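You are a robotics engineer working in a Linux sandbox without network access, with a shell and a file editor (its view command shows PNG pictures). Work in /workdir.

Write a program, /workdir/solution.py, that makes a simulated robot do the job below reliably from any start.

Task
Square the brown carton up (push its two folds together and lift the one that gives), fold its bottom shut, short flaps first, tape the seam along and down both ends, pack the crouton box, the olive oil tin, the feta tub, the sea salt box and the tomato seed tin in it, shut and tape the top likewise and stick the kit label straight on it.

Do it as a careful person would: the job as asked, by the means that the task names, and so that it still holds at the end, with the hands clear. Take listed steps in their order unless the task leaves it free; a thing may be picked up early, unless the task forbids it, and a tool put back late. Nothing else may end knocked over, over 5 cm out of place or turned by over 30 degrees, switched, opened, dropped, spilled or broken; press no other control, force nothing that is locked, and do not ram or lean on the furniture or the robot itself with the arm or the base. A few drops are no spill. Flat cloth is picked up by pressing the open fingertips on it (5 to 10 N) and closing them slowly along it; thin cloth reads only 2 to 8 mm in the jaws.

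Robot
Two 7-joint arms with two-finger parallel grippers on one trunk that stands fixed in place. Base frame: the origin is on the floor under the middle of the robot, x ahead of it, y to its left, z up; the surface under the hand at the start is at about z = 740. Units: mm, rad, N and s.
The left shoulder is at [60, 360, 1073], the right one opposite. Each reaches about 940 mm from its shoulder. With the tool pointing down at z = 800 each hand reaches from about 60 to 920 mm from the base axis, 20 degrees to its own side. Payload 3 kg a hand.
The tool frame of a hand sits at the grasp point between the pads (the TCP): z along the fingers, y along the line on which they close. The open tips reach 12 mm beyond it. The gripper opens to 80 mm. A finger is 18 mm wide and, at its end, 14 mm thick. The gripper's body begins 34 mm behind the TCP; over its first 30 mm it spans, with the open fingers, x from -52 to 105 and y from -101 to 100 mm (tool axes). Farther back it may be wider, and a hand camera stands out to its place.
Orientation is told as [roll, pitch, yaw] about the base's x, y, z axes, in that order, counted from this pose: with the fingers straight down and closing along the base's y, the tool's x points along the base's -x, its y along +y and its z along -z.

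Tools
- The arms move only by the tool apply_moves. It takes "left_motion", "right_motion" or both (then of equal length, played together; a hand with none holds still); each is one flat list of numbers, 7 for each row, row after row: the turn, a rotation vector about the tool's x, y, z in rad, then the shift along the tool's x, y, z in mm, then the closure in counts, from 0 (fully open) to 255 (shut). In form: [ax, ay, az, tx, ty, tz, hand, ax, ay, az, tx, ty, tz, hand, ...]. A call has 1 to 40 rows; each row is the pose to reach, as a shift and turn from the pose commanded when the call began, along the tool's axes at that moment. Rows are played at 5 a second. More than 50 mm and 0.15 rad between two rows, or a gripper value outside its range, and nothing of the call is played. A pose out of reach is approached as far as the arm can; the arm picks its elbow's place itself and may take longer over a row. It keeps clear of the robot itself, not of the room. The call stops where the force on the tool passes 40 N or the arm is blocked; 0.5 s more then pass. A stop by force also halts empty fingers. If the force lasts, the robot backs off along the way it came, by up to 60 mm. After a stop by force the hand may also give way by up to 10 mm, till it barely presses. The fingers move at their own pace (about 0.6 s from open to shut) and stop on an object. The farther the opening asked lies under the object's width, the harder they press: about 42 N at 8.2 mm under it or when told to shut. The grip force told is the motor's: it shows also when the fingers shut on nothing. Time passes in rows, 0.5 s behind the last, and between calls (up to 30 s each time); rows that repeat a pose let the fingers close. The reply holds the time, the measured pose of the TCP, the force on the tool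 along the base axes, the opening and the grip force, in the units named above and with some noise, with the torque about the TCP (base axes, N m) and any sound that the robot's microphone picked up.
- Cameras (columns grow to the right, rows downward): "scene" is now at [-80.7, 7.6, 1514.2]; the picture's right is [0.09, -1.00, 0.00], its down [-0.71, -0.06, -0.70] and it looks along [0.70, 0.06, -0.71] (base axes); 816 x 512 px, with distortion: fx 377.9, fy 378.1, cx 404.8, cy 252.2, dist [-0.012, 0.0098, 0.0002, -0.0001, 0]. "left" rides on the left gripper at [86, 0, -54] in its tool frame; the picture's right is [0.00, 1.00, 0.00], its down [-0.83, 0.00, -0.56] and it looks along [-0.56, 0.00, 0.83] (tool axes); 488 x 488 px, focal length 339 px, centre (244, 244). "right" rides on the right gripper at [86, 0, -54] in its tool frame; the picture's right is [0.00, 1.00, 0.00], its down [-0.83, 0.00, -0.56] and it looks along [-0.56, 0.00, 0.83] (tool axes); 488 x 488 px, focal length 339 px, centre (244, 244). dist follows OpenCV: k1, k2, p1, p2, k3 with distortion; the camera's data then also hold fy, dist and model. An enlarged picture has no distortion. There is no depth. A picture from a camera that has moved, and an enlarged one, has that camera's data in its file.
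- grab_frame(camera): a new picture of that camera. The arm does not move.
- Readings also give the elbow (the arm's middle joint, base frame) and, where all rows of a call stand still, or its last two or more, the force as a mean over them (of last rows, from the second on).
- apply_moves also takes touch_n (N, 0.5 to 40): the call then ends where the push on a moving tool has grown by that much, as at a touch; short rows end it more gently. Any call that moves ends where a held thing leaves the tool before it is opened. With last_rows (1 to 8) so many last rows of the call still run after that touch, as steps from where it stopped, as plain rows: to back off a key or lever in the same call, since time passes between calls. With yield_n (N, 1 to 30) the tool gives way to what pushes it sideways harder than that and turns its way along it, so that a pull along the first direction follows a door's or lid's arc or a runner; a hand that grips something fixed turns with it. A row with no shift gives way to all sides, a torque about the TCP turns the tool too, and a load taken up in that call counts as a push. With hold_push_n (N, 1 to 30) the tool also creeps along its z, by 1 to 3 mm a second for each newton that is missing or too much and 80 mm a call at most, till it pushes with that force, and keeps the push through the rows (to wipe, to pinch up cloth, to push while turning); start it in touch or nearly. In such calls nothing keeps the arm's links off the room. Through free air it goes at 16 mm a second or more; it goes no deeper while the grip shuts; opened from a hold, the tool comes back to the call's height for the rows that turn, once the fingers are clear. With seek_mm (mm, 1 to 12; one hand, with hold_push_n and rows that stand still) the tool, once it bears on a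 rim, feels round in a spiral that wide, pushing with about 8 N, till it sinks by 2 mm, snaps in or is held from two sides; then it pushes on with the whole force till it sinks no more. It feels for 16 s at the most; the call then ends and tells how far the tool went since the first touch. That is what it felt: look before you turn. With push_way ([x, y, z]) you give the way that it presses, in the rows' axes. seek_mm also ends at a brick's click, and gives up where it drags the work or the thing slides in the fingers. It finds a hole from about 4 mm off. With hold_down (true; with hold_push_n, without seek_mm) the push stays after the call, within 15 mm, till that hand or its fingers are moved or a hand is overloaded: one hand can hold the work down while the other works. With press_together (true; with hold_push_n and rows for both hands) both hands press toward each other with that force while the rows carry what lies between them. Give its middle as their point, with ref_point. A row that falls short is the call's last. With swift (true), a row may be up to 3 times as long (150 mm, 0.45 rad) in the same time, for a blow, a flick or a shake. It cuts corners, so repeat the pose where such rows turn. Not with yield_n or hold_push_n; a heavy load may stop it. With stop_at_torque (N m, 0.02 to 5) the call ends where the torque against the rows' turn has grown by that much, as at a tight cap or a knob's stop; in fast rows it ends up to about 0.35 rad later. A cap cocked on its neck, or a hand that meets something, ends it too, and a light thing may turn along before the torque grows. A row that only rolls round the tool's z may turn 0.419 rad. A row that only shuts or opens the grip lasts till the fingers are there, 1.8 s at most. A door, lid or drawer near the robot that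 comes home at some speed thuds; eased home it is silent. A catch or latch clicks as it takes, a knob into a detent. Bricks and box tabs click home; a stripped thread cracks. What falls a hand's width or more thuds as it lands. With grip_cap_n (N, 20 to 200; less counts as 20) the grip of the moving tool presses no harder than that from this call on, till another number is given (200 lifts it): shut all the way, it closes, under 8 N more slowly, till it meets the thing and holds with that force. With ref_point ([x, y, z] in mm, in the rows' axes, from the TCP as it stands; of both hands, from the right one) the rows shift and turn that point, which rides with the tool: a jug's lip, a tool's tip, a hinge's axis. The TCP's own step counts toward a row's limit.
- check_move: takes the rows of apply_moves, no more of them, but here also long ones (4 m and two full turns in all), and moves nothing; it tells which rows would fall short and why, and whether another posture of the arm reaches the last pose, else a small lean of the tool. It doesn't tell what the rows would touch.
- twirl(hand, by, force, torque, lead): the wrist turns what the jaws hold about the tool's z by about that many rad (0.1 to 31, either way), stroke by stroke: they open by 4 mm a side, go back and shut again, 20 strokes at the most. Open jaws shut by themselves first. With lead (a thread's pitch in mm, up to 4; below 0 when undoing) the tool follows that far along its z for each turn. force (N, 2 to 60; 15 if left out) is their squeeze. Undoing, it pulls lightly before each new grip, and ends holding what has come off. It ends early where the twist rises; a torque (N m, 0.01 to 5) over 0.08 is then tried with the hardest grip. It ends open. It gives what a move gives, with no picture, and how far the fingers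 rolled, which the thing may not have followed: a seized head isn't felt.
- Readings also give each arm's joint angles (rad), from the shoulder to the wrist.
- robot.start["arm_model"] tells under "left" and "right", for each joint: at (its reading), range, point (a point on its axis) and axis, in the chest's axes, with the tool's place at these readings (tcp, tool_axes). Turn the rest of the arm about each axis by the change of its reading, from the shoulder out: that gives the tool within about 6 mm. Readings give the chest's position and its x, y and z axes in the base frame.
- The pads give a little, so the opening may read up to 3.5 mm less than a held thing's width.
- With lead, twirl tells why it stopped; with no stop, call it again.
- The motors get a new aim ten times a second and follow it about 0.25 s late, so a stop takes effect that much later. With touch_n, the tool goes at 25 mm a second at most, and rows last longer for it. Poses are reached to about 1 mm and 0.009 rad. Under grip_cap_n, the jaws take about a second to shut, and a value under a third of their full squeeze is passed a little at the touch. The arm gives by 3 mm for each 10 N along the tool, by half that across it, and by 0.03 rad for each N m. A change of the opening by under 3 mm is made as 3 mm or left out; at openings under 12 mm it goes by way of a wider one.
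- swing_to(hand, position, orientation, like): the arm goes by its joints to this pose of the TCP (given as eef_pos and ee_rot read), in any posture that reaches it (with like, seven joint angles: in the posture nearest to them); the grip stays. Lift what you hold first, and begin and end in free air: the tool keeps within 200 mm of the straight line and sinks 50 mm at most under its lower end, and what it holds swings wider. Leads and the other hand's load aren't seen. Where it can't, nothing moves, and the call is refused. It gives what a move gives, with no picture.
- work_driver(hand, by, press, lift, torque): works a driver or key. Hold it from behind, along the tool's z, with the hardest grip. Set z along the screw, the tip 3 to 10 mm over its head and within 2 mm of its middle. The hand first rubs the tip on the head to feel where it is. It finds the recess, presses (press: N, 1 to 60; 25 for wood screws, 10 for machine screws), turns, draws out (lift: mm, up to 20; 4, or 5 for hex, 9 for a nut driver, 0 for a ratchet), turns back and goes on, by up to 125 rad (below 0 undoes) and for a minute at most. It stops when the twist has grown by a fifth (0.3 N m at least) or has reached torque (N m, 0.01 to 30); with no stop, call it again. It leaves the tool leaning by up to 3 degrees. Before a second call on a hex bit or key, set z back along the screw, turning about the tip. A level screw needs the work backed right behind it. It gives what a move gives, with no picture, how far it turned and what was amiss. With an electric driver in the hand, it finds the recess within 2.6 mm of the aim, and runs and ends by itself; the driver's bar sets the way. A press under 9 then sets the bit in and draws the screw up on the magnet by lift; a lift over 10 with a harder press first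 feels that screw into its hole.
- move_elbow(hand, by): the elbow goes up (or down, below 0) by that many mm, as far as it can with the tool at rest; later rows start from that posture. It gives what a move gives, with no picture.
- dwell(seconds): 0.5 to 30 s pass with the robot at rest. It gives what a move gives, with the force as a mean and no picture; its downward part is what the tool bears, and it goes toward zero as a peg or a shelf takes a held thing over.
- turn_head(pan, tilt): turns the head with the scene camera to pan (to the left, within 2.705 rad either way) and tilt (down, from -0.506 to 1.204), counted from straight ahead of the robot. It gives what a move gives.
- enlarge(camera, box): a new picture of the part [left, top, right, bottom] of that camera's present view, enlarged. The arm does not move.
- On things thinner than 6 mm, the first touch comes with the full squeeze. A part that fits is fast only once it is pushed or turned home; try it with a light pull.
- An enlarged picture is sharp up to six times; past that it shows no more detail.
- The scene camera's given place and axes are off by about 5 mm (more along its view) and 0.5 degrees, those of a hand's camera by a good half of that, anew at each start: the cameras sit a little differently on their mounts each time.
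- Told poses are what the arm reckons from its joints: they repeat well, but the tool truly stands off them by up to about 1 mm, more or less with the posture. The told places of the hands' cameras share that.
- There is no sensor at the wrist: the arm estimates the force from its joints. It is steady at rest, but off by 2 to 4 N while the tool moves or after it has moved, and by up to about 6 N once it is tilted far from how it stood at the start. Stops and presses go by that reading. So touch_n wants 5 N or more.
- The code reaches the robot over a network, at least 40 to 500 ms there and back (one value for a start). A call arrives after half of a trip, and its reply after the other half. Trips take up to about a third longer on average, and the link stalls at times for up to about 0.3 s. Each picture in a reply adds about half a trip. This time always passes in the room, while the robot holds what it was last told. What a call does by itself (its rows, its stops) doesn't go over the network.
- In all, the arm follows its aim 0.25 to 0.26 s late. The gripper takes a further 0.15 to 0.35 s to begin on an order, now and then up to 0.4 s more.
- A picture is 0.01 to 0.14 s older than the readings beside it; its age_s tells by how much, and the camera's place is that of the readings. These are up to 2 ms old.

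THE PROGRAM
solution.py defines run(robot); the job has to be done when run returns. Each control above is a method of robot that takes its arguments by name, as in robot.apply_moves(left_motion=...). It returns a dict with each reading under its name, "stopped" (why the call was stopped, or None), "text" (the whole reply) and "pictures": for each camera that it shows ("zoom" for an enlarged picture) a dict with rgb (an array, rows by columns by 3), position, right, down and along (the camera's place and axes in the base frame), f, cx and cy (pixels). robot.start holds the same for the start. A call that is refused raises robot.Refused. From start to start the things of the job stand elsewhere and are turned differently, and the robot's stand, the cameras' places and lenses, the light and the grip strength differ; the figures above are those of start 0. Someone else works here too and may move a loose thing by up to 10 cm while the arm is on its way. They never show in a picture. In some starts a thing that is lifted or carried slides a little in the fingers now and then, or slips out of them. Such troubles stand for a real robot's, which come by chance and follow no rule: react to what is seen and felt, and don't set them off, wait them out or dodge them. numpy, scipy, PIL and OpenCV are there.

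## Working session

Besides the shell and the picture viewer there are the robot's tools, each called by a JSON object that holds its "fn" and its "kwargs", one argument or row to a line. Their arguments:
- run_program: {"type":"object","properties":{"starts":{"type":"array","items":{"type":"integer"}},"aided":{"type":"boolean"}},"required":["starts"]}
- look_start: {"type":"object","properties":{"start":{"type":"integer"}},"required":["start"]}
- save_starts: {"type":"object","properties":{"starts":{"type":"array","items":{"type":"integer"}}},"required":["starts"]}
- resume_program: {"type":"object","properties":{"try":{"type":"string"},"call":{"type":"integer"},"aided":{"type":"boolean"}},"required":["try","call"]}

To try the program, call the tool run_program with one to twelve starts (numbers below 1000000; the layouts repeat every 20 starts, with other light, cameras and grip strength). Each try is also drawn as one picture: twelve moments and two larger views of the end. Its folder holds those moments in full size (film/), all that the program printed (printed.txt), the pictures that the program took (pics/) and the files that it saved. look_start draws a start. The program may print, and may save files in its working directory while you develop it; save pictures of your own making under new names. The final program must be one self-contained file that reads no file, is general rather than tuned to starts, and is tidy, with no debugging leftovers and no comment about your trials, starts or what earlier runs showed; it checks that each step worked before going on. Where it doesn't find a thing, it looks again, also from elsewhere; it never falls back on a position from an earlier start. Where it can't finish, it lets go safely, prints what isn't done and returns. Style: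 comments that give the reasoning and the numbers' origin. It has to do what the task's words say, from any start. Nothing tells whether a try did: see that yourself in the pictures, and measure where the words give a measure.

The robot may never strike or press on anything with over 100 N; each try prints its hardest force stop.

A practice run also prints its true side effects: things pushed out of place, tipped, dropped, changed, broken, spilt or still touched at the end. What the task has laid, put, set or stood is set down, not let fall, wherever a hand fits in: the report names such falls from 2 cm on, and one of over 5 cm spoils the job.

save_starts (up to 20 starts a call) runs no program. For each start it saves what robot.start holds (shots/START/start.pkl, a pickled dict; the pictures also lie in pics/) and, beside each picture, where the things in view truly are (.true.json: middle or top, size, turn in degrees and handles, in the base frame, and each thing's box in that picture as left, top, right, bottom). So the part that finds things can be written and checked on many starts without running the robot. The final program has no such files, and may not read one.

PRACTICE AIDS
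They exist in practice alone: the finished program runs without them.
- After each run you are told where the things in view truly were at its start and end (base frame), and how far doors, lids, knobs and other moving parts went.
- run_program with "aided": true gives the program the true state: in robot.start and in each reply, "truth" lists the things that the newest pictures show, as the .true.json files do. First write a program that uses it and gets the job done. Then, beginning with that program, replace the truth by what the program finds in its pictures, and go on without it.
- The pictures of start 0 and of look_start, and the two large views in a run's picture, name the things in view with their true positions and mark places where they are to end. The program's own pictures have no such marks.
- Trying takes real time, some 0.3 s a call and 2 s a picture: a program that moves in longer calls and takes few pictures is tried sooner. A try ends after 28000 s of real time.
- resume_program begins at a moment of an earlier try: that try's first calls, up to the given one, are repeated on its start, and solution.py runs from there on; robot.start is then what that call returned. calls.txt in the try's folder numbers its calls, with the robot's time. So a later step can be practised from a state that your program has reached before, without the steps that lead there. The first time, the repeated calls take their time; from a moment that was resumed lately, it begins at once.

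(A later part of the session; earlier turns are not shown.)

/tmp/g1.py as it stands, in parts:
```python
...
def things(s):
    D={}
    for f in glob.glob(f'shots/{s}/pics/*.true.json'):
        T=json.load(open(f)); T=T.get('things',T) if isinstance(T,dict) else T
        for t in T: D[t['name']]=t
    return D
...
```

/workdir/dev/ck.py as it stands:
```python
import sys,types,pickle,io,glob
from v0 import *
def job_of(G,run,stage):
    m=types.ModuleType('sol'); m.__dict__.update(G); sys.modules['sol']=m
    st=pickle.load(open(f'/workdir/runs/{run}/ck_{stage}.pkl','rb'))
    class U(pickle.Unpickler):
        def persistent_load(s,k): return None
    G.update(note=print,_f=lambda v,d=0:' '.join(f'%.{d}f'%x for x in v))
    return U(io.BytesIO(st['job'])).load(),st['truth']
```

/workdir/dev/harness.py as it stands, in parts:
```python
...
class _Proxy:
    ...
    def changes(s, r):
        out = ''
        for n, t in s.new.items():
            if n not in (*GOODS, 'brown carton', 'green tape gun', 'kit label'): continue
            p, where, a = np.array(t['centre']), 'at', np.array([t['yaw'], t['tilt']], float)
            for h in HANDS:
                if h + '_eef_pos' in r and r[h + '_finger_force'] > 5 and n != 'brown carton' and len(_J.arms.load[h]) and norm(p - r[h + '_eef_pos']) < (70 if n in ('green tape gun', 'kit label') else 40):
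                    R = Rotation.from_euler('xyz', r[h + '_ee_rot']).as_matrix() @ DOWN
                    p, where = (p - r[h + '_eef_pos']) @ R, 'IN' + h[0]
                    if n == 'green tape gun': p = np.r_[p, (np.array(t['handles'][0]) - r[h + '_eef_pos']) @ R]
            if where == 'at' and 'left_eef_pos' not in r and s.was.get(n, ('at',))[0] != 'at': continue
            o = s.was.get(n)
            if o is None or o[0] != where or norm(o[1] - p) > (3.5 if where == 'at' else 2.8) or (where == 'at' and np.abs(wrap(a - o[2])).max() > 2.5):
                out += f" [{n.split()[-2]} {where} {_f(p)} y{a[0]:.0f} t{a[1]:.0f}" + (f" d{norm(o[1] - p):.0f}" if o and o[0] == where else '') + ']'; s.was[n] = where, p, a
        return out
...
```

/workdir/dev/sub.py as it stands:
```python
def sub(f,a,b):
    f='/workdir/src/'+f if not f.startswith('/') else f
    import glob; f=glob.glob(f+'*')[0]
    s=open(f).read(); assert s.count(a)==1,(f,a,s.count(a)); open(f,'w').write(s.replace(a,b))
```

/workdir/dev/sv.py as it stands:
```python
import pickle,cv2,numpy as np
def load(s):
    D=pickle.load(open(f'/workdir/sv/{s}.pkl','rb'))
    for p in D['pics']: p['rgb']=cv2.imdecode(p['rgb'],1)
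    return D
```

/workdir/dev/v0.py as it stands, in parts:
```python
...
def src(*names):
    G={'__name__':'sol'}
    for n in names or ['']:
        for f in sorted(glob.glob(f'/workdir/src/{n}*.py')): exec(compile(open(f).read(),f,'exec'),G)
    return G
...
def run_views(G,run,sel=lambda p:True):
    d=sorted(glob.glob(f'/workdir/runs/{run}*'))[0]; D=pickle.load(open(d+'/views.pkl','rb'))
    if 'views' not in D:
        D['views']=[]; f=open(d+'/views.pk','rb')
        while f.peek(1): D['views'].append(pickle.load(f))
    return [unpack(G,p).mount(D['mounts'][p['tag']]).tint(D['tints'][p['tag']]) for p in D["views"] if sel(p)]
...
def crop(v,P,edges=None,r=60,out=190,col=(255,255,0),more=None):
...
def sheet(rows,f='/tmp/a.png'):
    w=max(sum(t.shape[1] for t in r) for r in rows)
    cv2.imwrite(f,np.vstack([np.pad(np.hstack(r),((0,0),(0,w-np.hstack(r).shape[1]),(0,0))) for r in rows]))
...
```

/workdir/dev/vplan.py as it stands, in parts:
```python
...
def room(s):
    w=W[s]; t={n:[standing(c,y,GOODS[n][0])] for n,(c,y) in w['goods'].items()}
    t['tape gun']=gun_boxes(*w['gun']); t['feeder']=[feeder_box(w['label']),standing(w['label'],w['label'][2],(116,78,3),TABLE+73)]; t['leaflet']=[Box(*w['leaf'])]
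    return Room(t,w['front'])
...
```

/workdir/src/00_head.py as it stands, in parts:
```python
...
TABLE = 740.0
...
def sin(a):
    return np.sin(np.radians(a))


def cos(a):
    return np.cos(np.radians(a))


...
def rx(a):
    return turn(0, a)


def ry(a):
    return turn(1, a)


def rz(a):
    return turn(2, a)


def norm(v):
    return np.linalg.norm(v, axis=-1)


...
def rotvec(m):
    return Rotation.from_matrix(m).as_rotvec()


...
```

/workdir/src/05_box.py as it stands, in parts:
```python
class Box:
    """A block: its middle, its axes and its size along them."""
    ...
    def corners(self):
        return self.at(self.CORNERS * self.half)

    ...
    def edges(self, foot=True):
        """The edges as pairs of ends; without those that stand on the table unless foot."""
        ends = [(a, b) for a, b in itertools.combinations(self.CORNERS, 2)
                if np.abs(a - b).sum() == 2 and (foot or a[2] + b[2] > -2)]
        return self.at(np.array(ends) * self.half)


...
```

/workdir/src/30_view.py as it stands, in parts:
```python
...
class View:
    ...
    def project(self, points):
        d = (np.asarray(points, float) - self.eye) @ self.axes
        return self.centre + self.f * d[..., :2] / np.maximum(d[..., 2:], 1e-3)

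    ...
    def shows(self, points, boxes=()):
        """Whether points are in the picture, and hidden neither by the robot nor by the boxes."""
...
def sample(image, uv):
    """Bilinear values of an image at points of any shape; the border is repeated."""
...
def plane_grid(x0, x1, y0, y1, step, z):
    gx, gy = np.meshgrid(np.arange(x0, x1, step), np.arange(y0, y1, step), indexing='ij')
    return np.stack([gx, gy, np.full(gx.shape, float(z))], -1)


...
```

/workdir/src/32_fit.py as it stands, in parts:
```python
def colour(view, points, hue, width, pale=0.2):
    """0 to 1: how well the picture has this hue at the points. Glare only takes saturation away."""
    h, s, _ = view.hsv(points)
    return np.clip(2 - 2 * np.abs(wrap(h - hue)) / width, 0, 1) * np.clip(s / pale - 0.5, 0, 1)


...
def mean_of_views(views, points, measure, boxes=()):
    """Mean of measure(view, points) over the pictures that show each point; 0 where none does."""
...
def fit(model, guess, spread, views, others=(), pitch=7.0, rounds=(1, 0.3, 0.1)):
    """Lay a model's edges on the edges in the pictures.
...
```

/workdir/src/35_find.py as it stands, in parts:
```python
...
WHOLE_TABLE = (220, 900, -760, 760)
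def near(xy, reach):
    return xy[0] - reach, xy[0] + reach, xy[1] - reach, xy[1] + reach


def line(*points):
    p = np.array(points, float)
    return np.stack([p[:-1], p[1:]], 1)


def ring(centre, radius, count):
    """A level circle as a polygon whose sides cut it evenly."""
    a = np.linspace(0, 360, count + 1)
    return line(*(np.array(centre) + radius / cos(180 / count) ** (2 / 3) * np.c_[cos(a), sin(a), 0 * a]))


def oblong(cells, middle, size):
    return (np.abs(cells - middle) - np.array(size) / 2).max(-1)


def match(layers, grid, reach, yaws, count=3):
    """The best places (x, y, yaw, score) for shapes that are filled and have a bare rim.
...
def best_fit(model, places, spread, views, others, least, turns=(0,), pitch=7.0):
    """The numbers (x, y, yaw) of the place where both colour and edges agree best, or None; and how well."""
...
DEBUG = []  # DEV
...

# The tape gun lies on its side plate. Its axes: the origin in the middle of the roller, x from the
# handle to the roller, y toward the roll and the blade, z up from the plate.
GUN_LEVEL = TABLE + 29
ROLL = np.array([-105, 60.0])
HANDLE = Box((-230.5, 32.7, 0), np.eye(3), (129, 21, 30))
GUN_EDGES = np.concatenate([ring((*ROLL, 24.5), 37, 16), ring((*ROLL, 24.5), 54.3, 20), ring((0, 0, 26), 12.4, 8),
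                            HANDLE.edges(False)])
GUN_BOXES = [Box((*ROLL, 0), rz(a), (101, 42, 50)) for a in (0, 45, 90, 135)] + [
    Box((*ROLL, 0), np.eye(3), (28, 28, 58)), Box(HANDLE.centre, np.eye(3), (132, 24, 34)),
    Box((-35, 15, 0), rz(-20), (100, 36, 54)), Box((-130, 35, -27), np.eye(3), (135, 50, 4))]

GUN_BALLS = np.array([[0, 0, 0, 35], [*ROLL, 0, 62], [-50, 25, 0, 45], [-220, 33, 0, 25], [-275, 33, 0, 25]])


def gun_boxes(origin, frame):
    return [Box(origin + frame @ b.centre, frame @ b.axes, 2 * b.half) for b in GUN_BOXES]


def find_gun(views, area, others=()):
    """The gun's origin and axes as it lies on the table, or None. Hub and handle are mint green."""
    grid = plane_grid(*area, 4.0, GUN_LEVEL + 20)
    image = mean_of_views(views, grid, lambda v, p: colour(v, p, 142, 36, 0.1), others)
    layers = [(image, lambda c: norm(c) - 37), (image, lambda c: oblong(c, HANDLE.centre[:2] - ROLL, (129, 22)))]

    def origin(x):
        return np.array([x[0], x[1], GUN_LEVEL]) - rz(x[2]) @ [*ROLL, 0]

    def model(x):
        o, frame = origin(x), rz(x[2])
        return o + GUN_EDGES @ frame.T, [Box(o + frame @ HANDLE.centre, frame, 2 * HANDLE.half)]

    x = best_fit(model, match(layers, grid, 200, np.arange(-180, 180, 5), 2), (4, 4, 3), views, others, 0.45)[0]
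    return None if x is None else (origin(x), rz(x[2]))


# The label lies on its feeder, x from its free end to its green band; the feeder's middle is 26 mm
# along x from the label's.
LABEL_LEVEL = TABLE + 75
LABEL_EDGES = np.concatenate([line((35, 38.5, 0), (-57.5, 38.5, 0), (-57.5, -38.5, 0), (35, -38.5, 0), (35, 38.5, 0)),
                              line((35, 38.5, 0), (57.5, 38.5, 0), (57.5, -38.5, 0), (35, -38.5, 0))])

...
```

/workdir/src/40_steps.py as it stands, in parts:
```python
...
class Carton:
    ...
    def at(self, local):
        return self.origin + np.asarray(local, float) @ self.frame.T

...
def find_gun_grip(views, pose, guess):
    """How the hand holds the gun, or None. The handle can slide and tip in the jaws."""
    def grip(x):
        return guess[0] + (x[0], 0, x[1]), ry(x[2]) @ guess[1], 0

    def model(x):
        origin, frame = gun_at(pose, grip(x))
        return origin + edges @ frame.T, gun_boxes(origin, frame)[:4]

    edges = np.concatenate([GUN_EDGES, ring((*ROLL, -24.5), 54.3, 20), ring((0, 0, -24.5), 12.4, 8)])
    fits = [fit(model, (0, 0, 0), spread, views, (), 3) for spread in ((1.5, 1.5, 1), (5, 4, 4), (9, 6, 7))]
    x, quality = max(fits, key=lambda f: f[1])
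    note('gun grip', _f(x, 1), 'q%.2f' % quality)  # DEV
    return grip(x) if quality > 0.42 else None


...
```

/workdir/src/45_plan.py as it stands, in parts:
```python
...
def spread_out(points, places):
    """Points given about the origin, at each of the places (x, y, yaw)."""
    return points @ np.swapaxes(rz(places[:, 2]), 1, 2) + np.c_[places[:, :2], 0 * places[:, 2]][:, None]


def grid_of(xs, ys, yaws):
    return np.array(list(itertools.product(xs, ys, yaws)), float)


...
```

View /tmp/a.png

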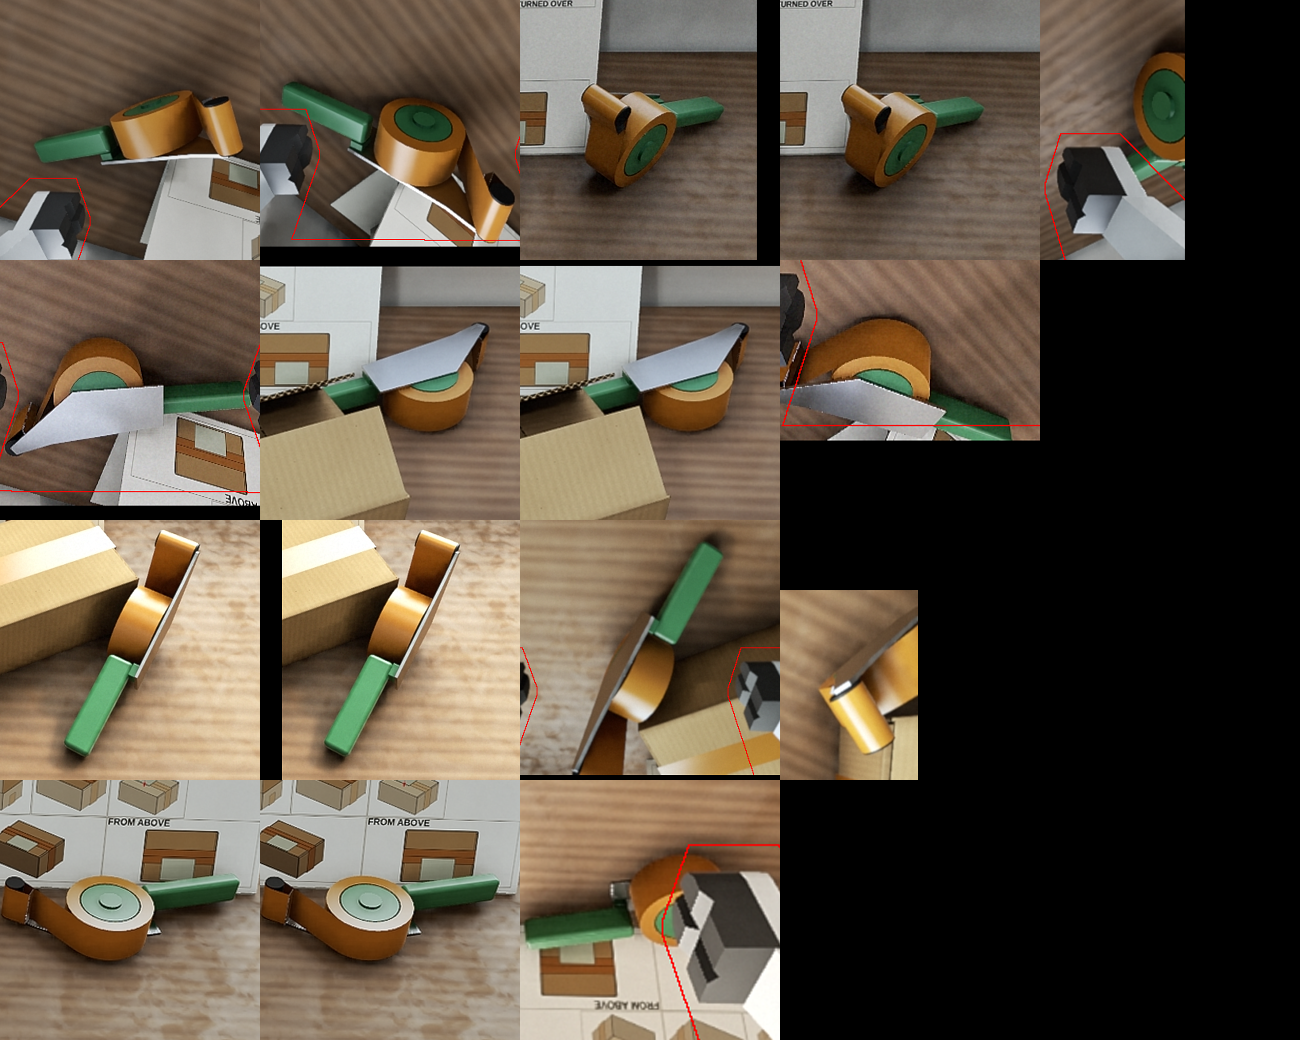

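```bash
cd /workdir; cat > dev/gun_truth.py <<'E'
import numpy as np
from scipy.optimize import least_squares
from scipy.spatial.transform import Rotation as Rt
def gun_truth(t, prefer=0):
    """origin, frame from centre, handle, yaw and tilt; the roll's sign is told by the handle's place"""
    c,h=np.array(t['centre'],float),np.array(t['handles'][0],float); best=[]
    for r0 in (0,60,-60,120,-120,180):
        def F(x): return Rt.from_euler('xyz',x,degrees=True).as_matrix()
        def miss(x):
            R=F(x); return np.r_[R@(-92.5,-16.8,0)-(h-c), (np.degrees(np.arccos(np.clip(R[2,2],-1,1)))-t['tilt'])*1.5, (x[2]-t['yaw']+180)%360-180]
        s=least_squares(miss,(r0+1,1,t['yaw'])); R=F(s.x); o=c-R@(-141.5,49.5,0)
        low=min((o+R@p)[2] for p in [(-105+54*np.cos(a),60+54*np.sin(a),z) for a in np.arange(0,6.3,.3) for z in(-24,24)]+[(-295,y,z) for y in(22,43) for z in(-15,15)]+[(0,0,25),(0,0,-29)])
        best.append((s.cost+0.2*max(0,738-low)**2,o,R,s.x))
    return min(best,key=lambda b:b[0])[1:]
E
cat > /tmp/t.py <<'E'
from v0 import *
from gun_truth import gun_truth
G=src(); globals().update(G)
rows=[]
for run,call,z in (('077_start15',211,-29),('084_start53',213,24.5),('076_start1',675,None)):
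    v=run_views(G,run,lambda p:p['call']==call)[0]; o,R,x=gun_truth(v.info['truth']['green tape gun']); print(x.round(1),o.round())
    gx,gy=np.meshgrid(np.arange(-320,50,1/3),np.arange(130,-40,-1/3))
    P=np.stack([gx,gy,0*gx+(z or 0)],-1) if z else np.stack([gx,0*gx+10,gy-45],-1)
    im=np.ascontiguousarray(sample(v.rgb,v.project(o+P@R.T))[...,::-1])
    for a in range(-300,41,20): cv2.line(im,((a+320)*3,0),((a+320)*3,8),(255,255,0)); cv2.putText(im,str(a),((a+320)*3-14,20),0,.35,(255,255,0))
    for a in range(-20,121,20): cv2.line(im,(0,(130-a)*3),(8,(130-a)*3),(255,255,0)); cv2.putText(im,str(a if z else a-45),(10,(130-a)*3+4),0,.35,(255,255,0))
    for a in range(-300,41,20):
        for b in range(-20,121,20): cv2.circle(im,((a+320)*3,(130-b)*3),1,(255,255,0),-1)
    rows.append([im])
sheet(rows[:2])
E
./py /tmp/t.py
```

```text
[-179.    -3.9  -68.1] [ 953. -373.  777.]
[-90.  -20.7 127.1] [ 681. -292.  885.]
[-90.  -20.6 -32.2] [ 570. -240.  885.]
```

View /tmp/a.png

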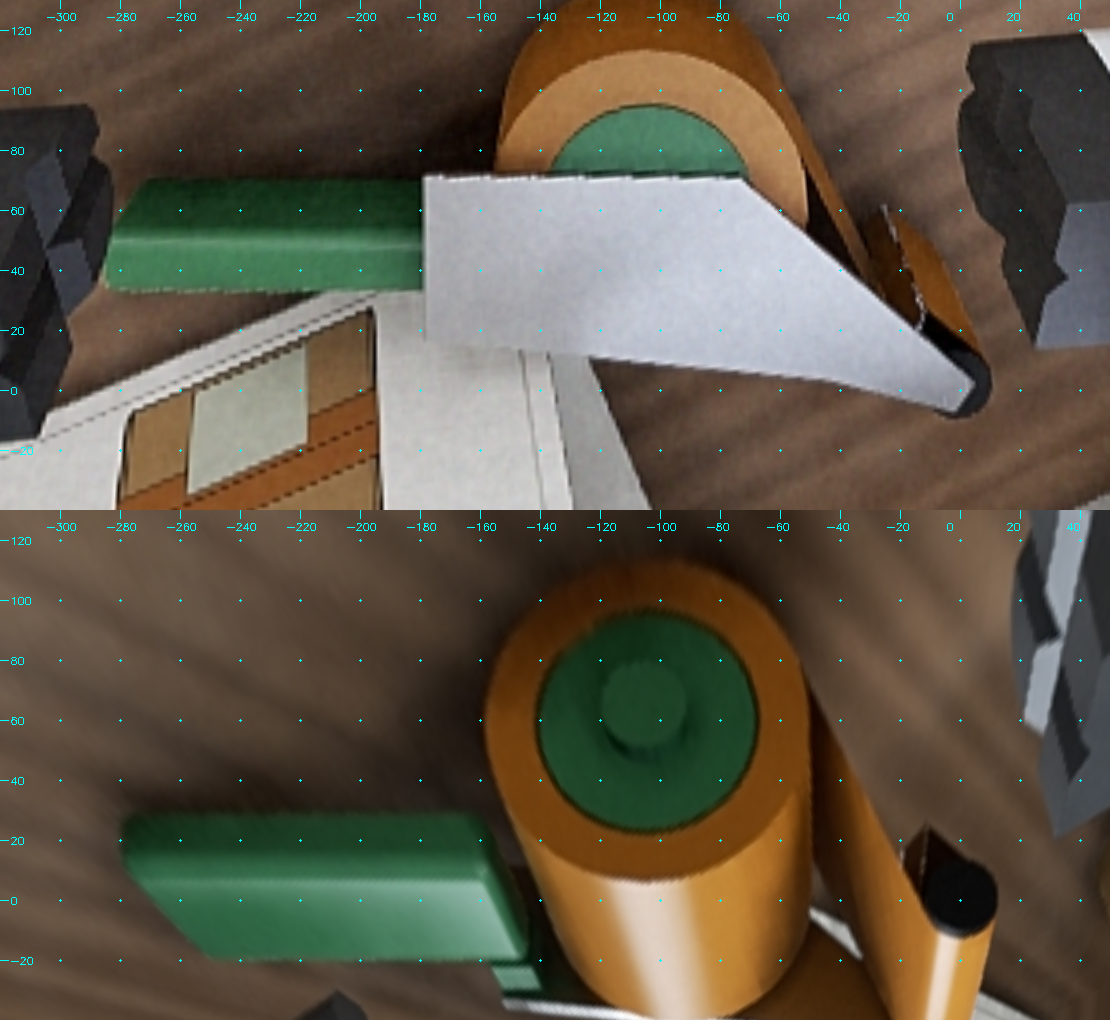

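```bash
cd /workdir; cat > /tmp/e.py <<'E'
from sub import sub
s=open('src/35_find.py').read()
i=s.index('# The tape gun lies on its side plate.'); j=s.index('# The label lies on its feeder')
s=s[:i]+'''# The tape gun lies on its side plate. Its axes: the origin in the middle of the roller, x from the
# handle to the roller, y toward the roll and the blade, z up from the plate.
GUN_LEVEL = TABLE + 29
GUN_WEIGHT = np.array([-130, 45, 0.0])  # where it balances, by the torque on the hand
ROLL = np.array([-105, 60.0])
HANDLE = Box((-230.5, 32.7, 0), np.eye(3), (129, 21, 30))
PLATE = np.array([(x, y, -29) for x, y in ((-178, 71), (-72, 71), (5, 2), (0, -7), (-35, 3), (-178, 17), (-178, 71))])
GUN_TOP = np.concatenate([ring((*ROLL, 24.5), 37, 16), ring((*ROLL, 24.5), 54.3, 20), ring((0, 0, 26), 12.4, 8),
                          HANDLE.edges(False)])
GUN_EDGES = np.concatenate([GUN_TOP[:-8], HANDLE.edges(), ring((*ROLL, -24.5), 54.3, 20), line(*PLATE)])
GUN_BOXES = [Box((*ROLL, 0), rz(a), (101, 42, 50)) for a in (0, 45, 90, 135)] + [
    Box((*ROLL, 0), np.eye(3), (28, 28, 58)), Box(HANDLE.centre, np.eye(3), (132, 24, 34)),
    Box((-35, 15, 0), rz(-20), (100, 36, 54)), Box((-125, 44, -27), np.eye(3), (106, 54, 4))]
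GUN_BALLS = np.array([[0, 0, 0, 35], [*ROLL, 0, 62], [-50, 25, 0, 45], [-220, 33, 0, 25], [-275, 33, 0, 25]])


def gun_boxes(origin, frame):
    return [Box(origin + frame @ b.centre, frame @ b.axes, 2 * b.half) for b in GUN_BOXES]


def on_table(xy, frame):
    """The gun's origin and axes with its handle over xy and its lowest point on the table."""
    return np.r_[xy - (frame @ HANDLE.centre)[:2], TABLE - (GUN_EDGES @ frame[2]).min()], frame


def resting(roll):
    """The gun's axes when it is rolled about its handle and has pitched till its weight is lowest."""
    frames = ry(np.arange(-30, 31)) @ rx(roll)
    return frames[((GUN_EDGES.reshape(-1, 3) - GUN_WEIGHT) @ frames[:, 2].T).min(0).argmax()]


def mint(view, points):
    """The green of the gun's hub and handle."""
    return colour(view, points, 142, 36, 0.1)


def find_gun(views, area, others=()):
    """The gun's origin and axes, or None."""
    grid = plane_grid(*area, 4.0, GUN_LEVEL + 20)
    image = mean_of_views(views, grid, mint, others)
    layers = [(image, lambda c: norm(c) - 37), (image, lambda c: oblong(c, HANDLE.centre[:2] - ROLL, (129, 22)))]

    def origin(x):
        return np.array([x[0], x[1], GUN_LEVEL]) - rz(x[2]) @ [*ROLL, 0]

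    def model(x):
        o, frame = origin(x), rz(x[2])
        return o + GUN_TOP @ frame.T, [Box(o + frame @ HANDLE.centre, frame, 2 * HANDLE.half)]

    x = best_fit(model, match(layers, grid, 200, np.arange(-180, 180, 5), 2), (4, 4, 3), views, others, 0.45)[0]
    return None if x is None else (origin(x), rz(x[2]))


def find_fallen_gun(views, area, others=()):
    """Like find_gun, for a gun that may lie on its edge or its back, or lean on something."""
    def fitted(gun, spread, *more):
        def moved(x):
            frame = rz(x[3]) @ gun[1] @ ry(x[4]) @ rx(x[5])
            return on_table((gun[0] + gun[1] @ HANDLE.centre)[:2] + x[:2], frame)[0] + x[2] * Z, frame

        def model(x):
            origin, frame = moved(x)
            return origin + GUN_EDGES @ frame.T, gun_boxes(origin, frame)

        x, quality = fit(model, np.zeros(6), spread, views, others, *more)
        origin, frame = moved(x)
        blocks = gun_boxes(origin, frame)
        green = mean_of_views(views, blocks[5].at(np.outer(np.linspace(-55, 55, 12), X)), mint, blocks[:4] + list(others))
        return (origin, frame), quality * min(1, green.mean() / 0.6)

    grid = plane_grid(*area, 4.0, GUN_LEVEL)
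    places = match([(mean_of_views(views, grid, mint, others), lambda c: oblong(c, 0, (125, 28)))], grid, 70,
                   np.arange(0, 180, 6))
    fits = [fitted(on_table(np.array(p[:2]), rz(p[2] + turned) @ resting(roll)), (9, 9, 1, 5, 2, 4), 14, (1,))
            for p in places for turned in (0, 180) for roll in range(0, 360, 45)]
    fits = [fitted(gun, (4, 4, 1.5, 3, 3, 5)) for gun, _ in sorted(fits, key=lambda f: -f[1])[:6]]
    if DEBUG: DEBUG.append(fits)  # DEV
    gun, quality = max(fits, key=lambda f: f[1], default=(None, 0))
    return gun if quality > 0.45 else None


'''+s[j:]
open('src/35_find.py','w').write(s)
sub('40_','np.concatenate([GUN_EDGES, ring((*ROLL, -24.5), 54.3, 20)','np.concatenate([GUN_TOP, ring((*ROLL, -24.5), 54.3, 20)')
E
./py /tmp/e.py; cat > dev/fallen_test.py <<'E'
from v0 import *
from ck import job_of
from gun_truth import gun_truth
G=src(); globals().update(G)
def err(g,T): return '%3.0f/%3.0f'%(norm((g[0]+g[1]@HANDLE.centre)-(T[0]+T[1]@HANDLE.centre)),np.degrees(norm(rotvec(g[1].T@T[1]))))
def test(run,V,others,tag=''):
    T=gun_truth(V[-1].info['truth']['green tape gun']); DEBUG[:]=[0]; t=time.time()
    g=find_fallen_gun(V,WHOLE_TABLE,others); F=sorted(DEBUG[-1],key=lambda f:-f[1]); DEBUG.clear()
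    f=find_gun(V,WHOLE_TABLE,others)
    print(run,tag,len(V),'roll %4.0f'%T[2][0],'%.0fs'%(time.time()-t),' '.join('%.2f:%s'%(q,err(g,T)) for g,q in F[:4]),'flat',f and err(f,T))
for run,c,st in (('084_start53',193,'tape_bottom'),('077_start15',169,'tape_bottom'),('076_start1',664,'tape_top'),('081_start30',233,'tape_bottom')):
    V=run_views(G,run,lambda p:p['call']>c); job,_=job_of(G,run,st); o=job.blocks('tape gun')
    for n in (5,9,15):
        if n<=len(V): test(run,V[:n],o)
E
./py dev/fallen_test.py
```

```text
084_start53  5 roll  -90 1s 0.41: 23/138 0.38: 24/110 0.29:1175/146 0.26: 59/167 flat None
084_start53  9 roll  -90 2s 0.36:  8/ 43 0.31: 18/ 92 0.30: 19/ 67 0.28: 16/130 flat None
084_start53  15 roll  -90 3s 0.79:  2/  1 0.36: 27/ 43 0.31:  7/ 41 0.29: 26/134 flat None
077_start15  5 roll   32 2s 0.27:1080/125 0.23:1023/132 0.23:1017/101 0.21:1023/140 flat None
077_start15  9 roll   32 2s 0.42:378/145 0.39:350/ 77 0.36:368/103 0.27:370/ 57 flat None
077_start15  15 roll -179 3s 0.51: 12/  5 0.36: 17/ 44 0.35: 16/148 0.34: 21/174 flat None
076_start1  5 roll  -90 1s 0.84:  4/  8 0.80: 25/  7 0.73: 16/  7 0.61: 27/172 flat None
076_start1  9 roll  -90 1s 0.77: 23/  7 0.77:  8/  8 0.69: 14/  7 0.66: 15/172 flat None
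076_start1  15 roll  -90 2s 0.62:  3/  1 0.59: 12/ 17 0.51: 14/ 26 0.48: 19/172 flat None
081_start30  5 roll   -0 2s 0.80:  3/  1 0.44:1172/144 0.39:1189/100 0.39:1200/ 69 flat   1/  0
```

```bash
cd /workdir; cat > /tmp/t.py <<'E'
from v0 import *
from ck import job_of
from gun_truth import gun_truth
G=src(); globals().update(G)
rows=[]
for run,c,st,n in (('084_start53',193,'tape_bottom',5),('084_start53',193,'tape_bottom',9),('077_start15',169,'tape_bottom',15)):
    V=run_views(G,run,lambda p:p['call']>c); T=gun_truth(V[-1].info['truth']['green tape gun']); V=V[:n]; job,_=job_of(G,run,st); o=job.blocks('tape gun')
    grid = plane_grid(*WHOLE_TABLE, 4.0, GUN_LEVEL); im=mean_of_views(V, grid, mint, o)
    pl=match([(im, lambda c: oblong(c, 0, (125, 28)))], grid, 70, np.arange(0, 180, 6))
    print(np.round(pl,2).tolist(), (T[0]+T[1]@HANDLE.centre).round(), T[2].round(), job.room.things['leaflet'][0].corners()[:,:2].round().tolist())
    rows.append([cv2.cvtColor(cv2.resize((im[::-1,::-1]*255).astype(np.uint8),None,fx=2,fy=2),cv2.COLOR_GRAY2BGR)])
sheet(rows)
print([np.degrees(np.arcsin(resting(r)[2,0])).round() for r in range(0,360,45)])
E
./py /tmp/t.py
```

```text
[[416.0, 660.0, 6.0, 0.53], [364.0, 608.0, 84.0, 0.51], [820.0, -444.0, 84.0, 0.51]] [ 804. -455.  773.] [-90. -21. 127.] [[747.0, -318.0], [882.0, -318.0], [747.0, 102.0], [882.0, 102.0], [854.0, -318.0], [989.0, -318.0], [854.0, 102.0], [988.0, 102.0]]
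[[812.0, -448.0, 96.0, 0.53], [412.0, 656.0, 6.0, 0.53], [364.0, 608.0, 84.0, 0.52]] [ 804. -455.  773.] [-90. -21. 127.] [[747.0, -318.0], [882.0, -318.0], [747.0, 102.0], [882.0, 102.0], [854.0, -318.0], [989.0, -318.0], [854.0, 102.0], [988.0, 102.0]]
[[832.0, -176.0, 108.0, 0.67], [516.0, 708.0, 6.0, 0.52], [588.0, 716.0, 6.0, 0.5]] [ 836. -172.  761.] [-179.   -4.  -68.] [[863.0, -244.0], [997.0, -248.0], [874.0, 176.0], [1008.0, 172.0], [969.0, -247.0], [1104.0, -251.0], [981.0, 173.0], [1115.0, 169.0]]
[np.float64(0.0), np.float64(6.0), np.float64(7.0), np.float64(6.0), np.float64(1.0), np.float64(17.0), np.float64(21.0), np.float64(17.0)]
```

```bash
cd /workdir; cat > /tmp/e.py <<'E'
from sub import sub
s=open('src/35_find.py').read()
i=s.index('def find_fallen_gun'); j=s.index('# The label lies on its feeder')
s=s[:i]+'''def find_fallen_gun(views, area, others=()):
    """Like find_gun, for a gun that may lie on its edge or its back, or lean on something."""
    handle = HANDLE.at(np.outer(np.linspace(-58, 58, 8), X))
    tape = np.array([(*(ROLL + 47 * np.array([cos(a), sin(a)])), 0) for a in range(0, 181, 30)] + [(0, 0, -15), (0, 0, 15)])

    def likeness(origins, frames, blocks=()):
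        """From whichever side they are seen, the handle is green and the tape is orange."""
        green, orange = (mean_of_views(views, origins[:, None] + points @ np.swapaxes(frames, 1, 2), measure, blocks).mean(1)
                         for points, measure in ((handle, mint), (tape, lambda v, p: colour(v, p, 30, 16, 0.5))))
        return green * (0.5 + orange)

    def guess(place, roll):
        origin, frame = on_table(np.zeros(2), resting(roll))
        places = grid_of(range(-24, 25, 8), range(-24, 25, 8), range(0, 360, 8)) + (*place[:2], 0)
        origins, frames = spread_out(origin[None], places)[:, 0], rz(places[:, 2]) @ frame
        worth = likeness(origins, frames)
        return (origins[worth.argmax()], frames[worth.argmax()]), worth.max()

    def fitted(gun, spread):
        def moved(x):
            frame = rz(x[3]) @ gun[1] @ ry(x[4]) @ rx(x[5])
            return on_table((gun[0] + gun[1] @ HANDLE.centre)[:2] + x[:2], frame)[0] + x[2] * Z, frame

        def model(x):
            origin, frame = moved(x)
            return origin + GUN_EDGES @ frame.T, gun_boxes(origin, frame)

        x, quality = fit(model, np.zeros(6), spread, views, others)
        origin, frame = moved(x)
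        return (origin, frame), quality * min(1, likeness(origin[None], frame[None], others)[0] / 0.6)

    grid = plane_grid(*area, 4.0, GUN_LEVEL)
    places = match([(mean_of_views(views, grid, mint, others), lambda c: oblong(c, 0, (125, 28)))], grid, 70,
                   np.arange(0, 180, 15), 5)
    guesses = sorted((guess(place, roll) for place in places for roll in range(0, 360, 45)), key=lambda g: -g[1])
    fits = [fitted(gun, (7, 7, 1, 4, 2, 6)) for gun, _ in guesses[:12]]
    fits += [fitted(gun, (4, 4, 2, 3, 4, 6)) for gun, _ in sorted(fits, key=lambda f: -f[1])[:3]]
    if DEBUG: DEBUG.append(fits)  # DEV
    gun, quality = max(fits, key=lambda f: f[1], default=(None, 0))
    return gun if quality > 0.5 else None


'''+s[j:]
open('src/35_find.py','w').write(s)
E
./py /tmp/e.py; ./py dev/fallen_test.py
```

```text
084_start53  5 roll  -90 2s 0.79:  2/  1 0.79:  3/  1 0.45:  7/ 17 0.37: 11/ 28 flat None
084_start53  9 roll  -90 3s 0.80:  2/  1 0.80:  2/  1 0.38: 18/ 39 0.37: 13/ 42 flat None
084_start53  15 roll  -90 5s 0.79:  2/  1 0.79:  2/  1 0.34:  4/ 49 0.31:  6/ 44 flat None
077_start15  5 roll   32 2s 0.35:1051/139 0.29:1046/138 0.28:1039/177 0.28:1042/178 flat None
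077_start15  9 roll   32 3s 0.34:1049/138 0.28:1039/177 0.28:1042/178 0.28:1049/138 flat None
077_start15  15 roll -179 5s 0.30: 22/ 99 0.30: 17/ 98 0.25: 26/159 0.14:904/ 84 flat None
076_start1  5 roll  -90 2s 0.84:  5/  7 0.84:  4/  7 0.76: 13/  7 0.71: 18/  7 flat None
076_start1  9 roll  -90 2s 0.78:  6/  7 0.78:  4/  7 0.73:  7/  7 0.69: 14/  7 flat None
076_start1  15 roll  -90 4s 0.62:  3/  1 0.62:  3/  1 0.48: 17/172 0.47: 19/172 flat None
081_start30  5 roll   -0 2s 0.76: 21/  9 0.75: 22/ 10 0.33: 14/ 49 0.32: 17/ 49 flat   1/  0
```

```bash
cd /workdir; cat > /tmp/e.py <<'E'
from sub import sub
sub('35_',"GUN_EDGES = np.concatenate([GUN_TOP[:-8], HANDLE.edges(), ring((*ROLL, -24.5), 54.3, 20), line(*PLATE)])",
"GUN_EDGES = np.concatenate([GUN_TOP[:-8], HANDLE.edges(), ring((*ROLL, 29), 14, 8), ring((*ROLL, -24.5), 54.3, 20),\n                            line(*PLATE)])")
E
./py /tmp/e.py; cat > /tmp/t.py <<'E'
from v0 import *
from ck import job_of
from gun_truth import gun_truth
G=src(); globals().update(G)
run,c,st='077_start15',169,'tape_bottom'
V=run_views(G,run,lambda p:p['call']>c); T=gun_truth(V[-1].info['truth']['green tape gun']); job,_=job_of(G,run,st); o=job.blocks('tape gun')
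DEBUG[:]=[0]; find_fallen_gun(V,near((850,-250),200),o); F=sorted(DEBUG[-1],key=lambda f:-f[1])
for g,q in F: print(round(q,2),(g[0]+g[1]@HANDLE.centre).round(),Rotation.from_matrix(g[1]).as_euler('xyz',degrees=True).round())
P=T[0]+T[1]@GUN_WEIGHT
def vis(v,g):
    p=np.concatenate([np.linspace(a,b,6) for a,b in g[0]+GUN_EDGES@g[1].T]); p=p[v.shows(p,gun_boxes(*g)+o)]; return np.stack([p,p],1)
sheet([[crop(v,P,vis(v,T),r=175,out=420) for v in V if v.info['call'] in (211,180,195)]])
print(np.degrees(np.arcsin(resting(180)[2,0])), on_table(np.zeros(2),resting(180))[0], T[0])
E
./py /tmp/t.py
```

```text
0.52 [ 845. -181.  760.] [-179.   -4.  -73.]
0.51 [ 846. -180.  761.] [-179.   -3.  -73.]
0.5 [ 845. -180.  761.] [-179.   -4.  -74.]
0.42 [ 840. -184.  763.] [-177.   -7.  -75.]
0.31 [ 822. -170.  773.] [ -35.  -16. -116.]
0.3 [ 860. -186.  764.] [ 44.  -6. 118.]
0.3 [ 855. -194.  767.] [ 44.  -5. 112.]
0.29 [ 831. -177.  779.] [ -77.  -21. -100.]
0.29 [ 821. -162.  776.] [ -32.  -16. -119.]
0.26 [ 810. -202.  778.] [ -42.  -18. -111.]
0.18 [ 828. -164.  769.] [ 51.  -9. 107.]
0.18 [ 852. -192.  779.] [-139.  -14.  137.]
0.15 [ 855. -223.  778.] [-127.  -21.  127.]
0.12 [ 840. -184.  776.] [-96. -21. 123.]
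0.07 [ 860. -191.  782.] [-140.  -15.  142.]Traceback (most recent call last):
  File "/tmp/t.py", line 12, in <module>
    sheet([[crop(v,P,vis(v,T),r=175,out=420) for v in V if v.info['call'] in (211,180,195)]])
                     ~~~^^^^^
  File "/tmp/t.py", line 11, in vis
    p=np.concatenate([np.linspace(a,b,6) for a,b in g[0]+GUN_EDGES@g[1].T]); p=p[v.shows(p,gun_boxes(*g)+o)]; return np.stack([p,p],1)
                                                                                           ~~~~~~~~~^^^^
TypeError: gun_boxes() takes 2 positional arguments but 3 were given
```

View /tmp/a.png

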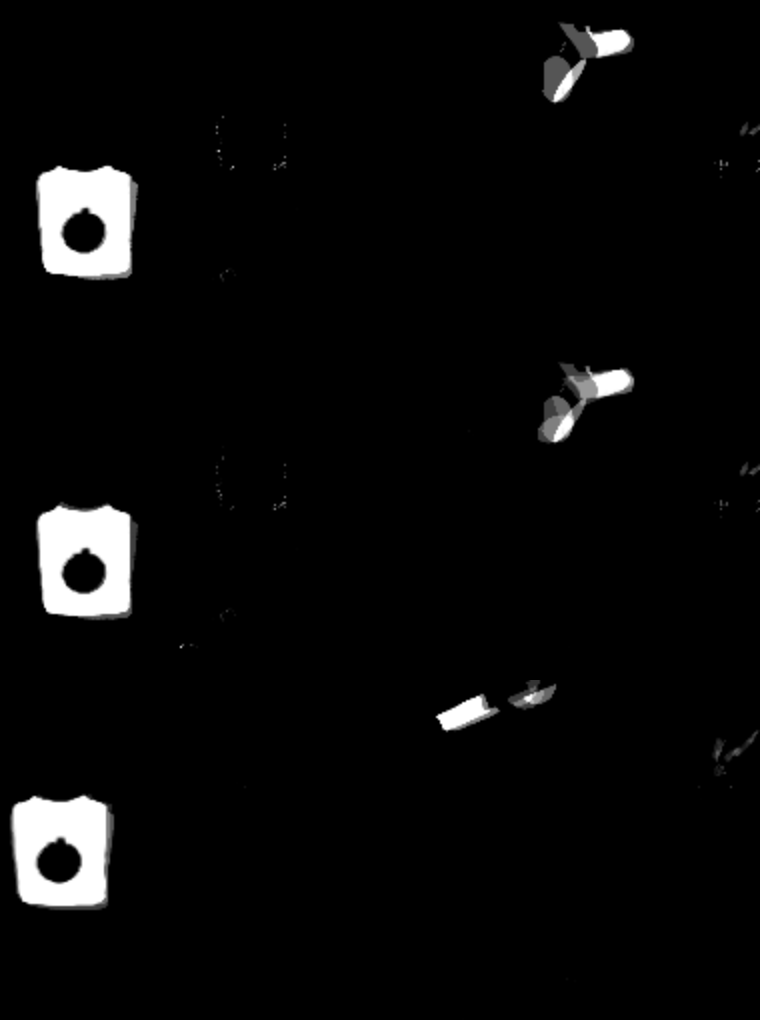

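```bash
cd /workdir; sed -i 's/gun_boxes(\*g)/gun_boxes(*g[:2])/; /^for g,q in F/d' /tmp/t.py; ./py /tmp/t.py
```

```text
4.0 [229.93851358  32.7        777.28330926] [ 952.55089187 -373.47896647  777.42611201]
```

View /tmp/a.png

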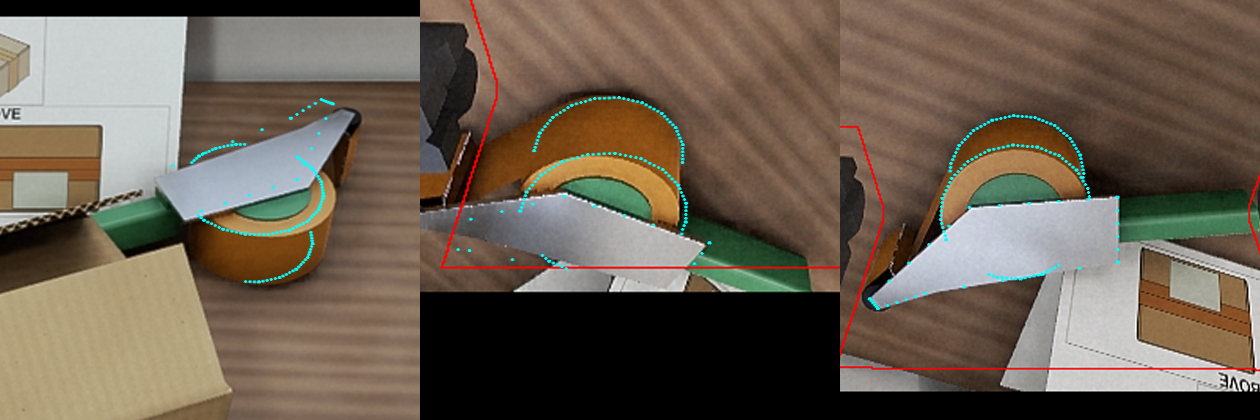

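```bash
cd /workdir; cat > /tmp/e.py <<'E'
from sub import sub
sub('35_',"""GUN_EDGES = np.concatenate([GUN_TOP[:-8], HANDLE.edges(), ring((*ROLL, 29), 14, 8), ring((*ROLL, -24.5), 54.3, 20),
                            line(*PLATE)])""","""GUN_EDGES = np.concatenate([ring((*ROLL, z), radius, 18) for z in (-24.5, 24.5) for radius in (37, 54.3)]
                           + [ring((*ROLL, 29), 14, 8), ring((0, 0, 26), 12.4, 8), HANDLE.edges(), line(*PLATE)])""")
sub('35_',"Box(HANDLE.centre, np.eye(3), (132, 24, 34)),","HANDLE,")
sub('35_',"""        return o + GUN_TOP @ frame.T, [Box(o + frame @ HANDLE.centre, frame, 2 * HANDLE.half)]

    x = best_fit(model, match(layers, grid, 200, np.arange(-180, 180, 5), 2), (4, 4, 3), views, others, 0.45)[0]
    return None if x is None else (origin(x), rz(x[2]))
""","""        return o + GUN_TOP @ frame.T, [Box(o + frame @ HANDLE.centre, frame, 2 * HANDLE.half)]

    x, quality = best_fit(model, match(layers, grid, 200, np.arange(-180, 180, 5), 2), (4, 4, 3), views, others, 0.45)
    if DEBUG: DEBUG.append(quality)  # DEV
    return None if x is None else (origin(x), rz(x[2]))
""")
E
./py /tmp/e.py; sed -i 's/lambda p:p\[.call.\]>c)/lambda p:p["call"]>c and not (run=="077_start15" and p["call"]<190))/; s/for n in (5,9,15):/for n in sorted({5,9,len(V)}):/' dev/fallen_test.py; ./py dev/fallen_test.py; grep -E "\[tape" runs/077_start15/log.txt | sed -E 's/ .*\[tape/ [tape/' | tail -5; cat > /tmp/t.py <<'E'
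from v0 import *
from ck import job_of
G=src(); globals().update(G)
import glob
for d in sorted(glob.glob('runs/08[124]_*'))[::2]:
    run=d.split('/')[1]
    try: V=run_views(G,run,lambda p:p['stage']=='survey')
    except Exception as e: continue
    DEBUG[:]=[0]; f=find_gun(V,WHOLE_TABLE); q=DEBUG[-1]
    L=[int(l.split()[0]) for l in open(d+'/log.txt') if 'hand<' in l and 'look<take_gun' in l]
    Q=[]
    for v in run_views(G,run,lambda p:p['call'] in L):
        find_gun([v],near(v.info['truth']['green tape gun']['centre'],230)); Q.append(round(DEBUG[-1],2))
    print(run,round(q,2),np.round(Q,2))
E
./py /tmp/t.py
```

```text
084_start53  5 roll  -90 2s 0.72:  2/  1 0.72:  2/  1 0.46:  8/ 58 0.41:  8/ 59 flat None
084_start53  9 roll  -90 3s 0.71:  2/  1 0.70:  2/  1 0.41: 12/ 44 0.40: 13/ 38 flat None
084_start53  15 roll  -90 5s 0.70:  2/  1 0.70:  2/  1 0.36: 14/ 45 0.36: 12/ 47 flat None
077_start15  5 roll -179 2s 0.47:  9/  6 0.39: 21/136 0.35: 44/ 92 0.35: 41/ 95 flat None
077_start15  8 roll -179 2s 0.59:  5/  4 0.58:  2/  2 0.38: 32/ 44 0.37: 24/ 46 flat None
076_start1  5 roll  -90 2s 0.78:  3/  8 0.78:  3/  8 0.67: 16/  7 0.65: 18/  7 flat None
076_start1  9 roll  -90 2s 0.74:  4/  7 0.74:  5/  8 0.74:  4/  8 0.68:  9/  7 flat None
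076_start1  15 roll  -90 3s 0.58:  3/  1 0.57:  2/  1 0.49: 18/172 0.48: 16/173 flat None
081_start30  5 roll   -0 2s 0.71:  3/  1 0.70:  2/  2 0.45: 30/ 83 0.44: 30/ 83 flat   1/  0
10 [tape at 651 -345 769 y2 t0]
163 [tape INr 30 -17 19 -55 0 -20 y1 t0]
208 [tape at 855 -261 767 y-68 t175]
081_start21 0.68 [0.68 0.68]
081_start23 0.74 []
081_start30 0.68 [0.69]
081_start36 0.73 [0.71 0.75]
081_start39 0.72 [0.67 0.66]
082_start23 0.75 [0.75]
082_start25 0.72 [0.67 0.68 0.66]
082_start28 0.72 [0.72 0.73 0.7 ]
082_start31 0.68 []
082_start34 0.74 [0.68 0.69]
084_start23 0.75 [0.76 0.73 0.75]
084_start31 0.68 [0.67]
084_start45 0.7 [0.69 0.68]
084_start50 0.68 [0.7]
```

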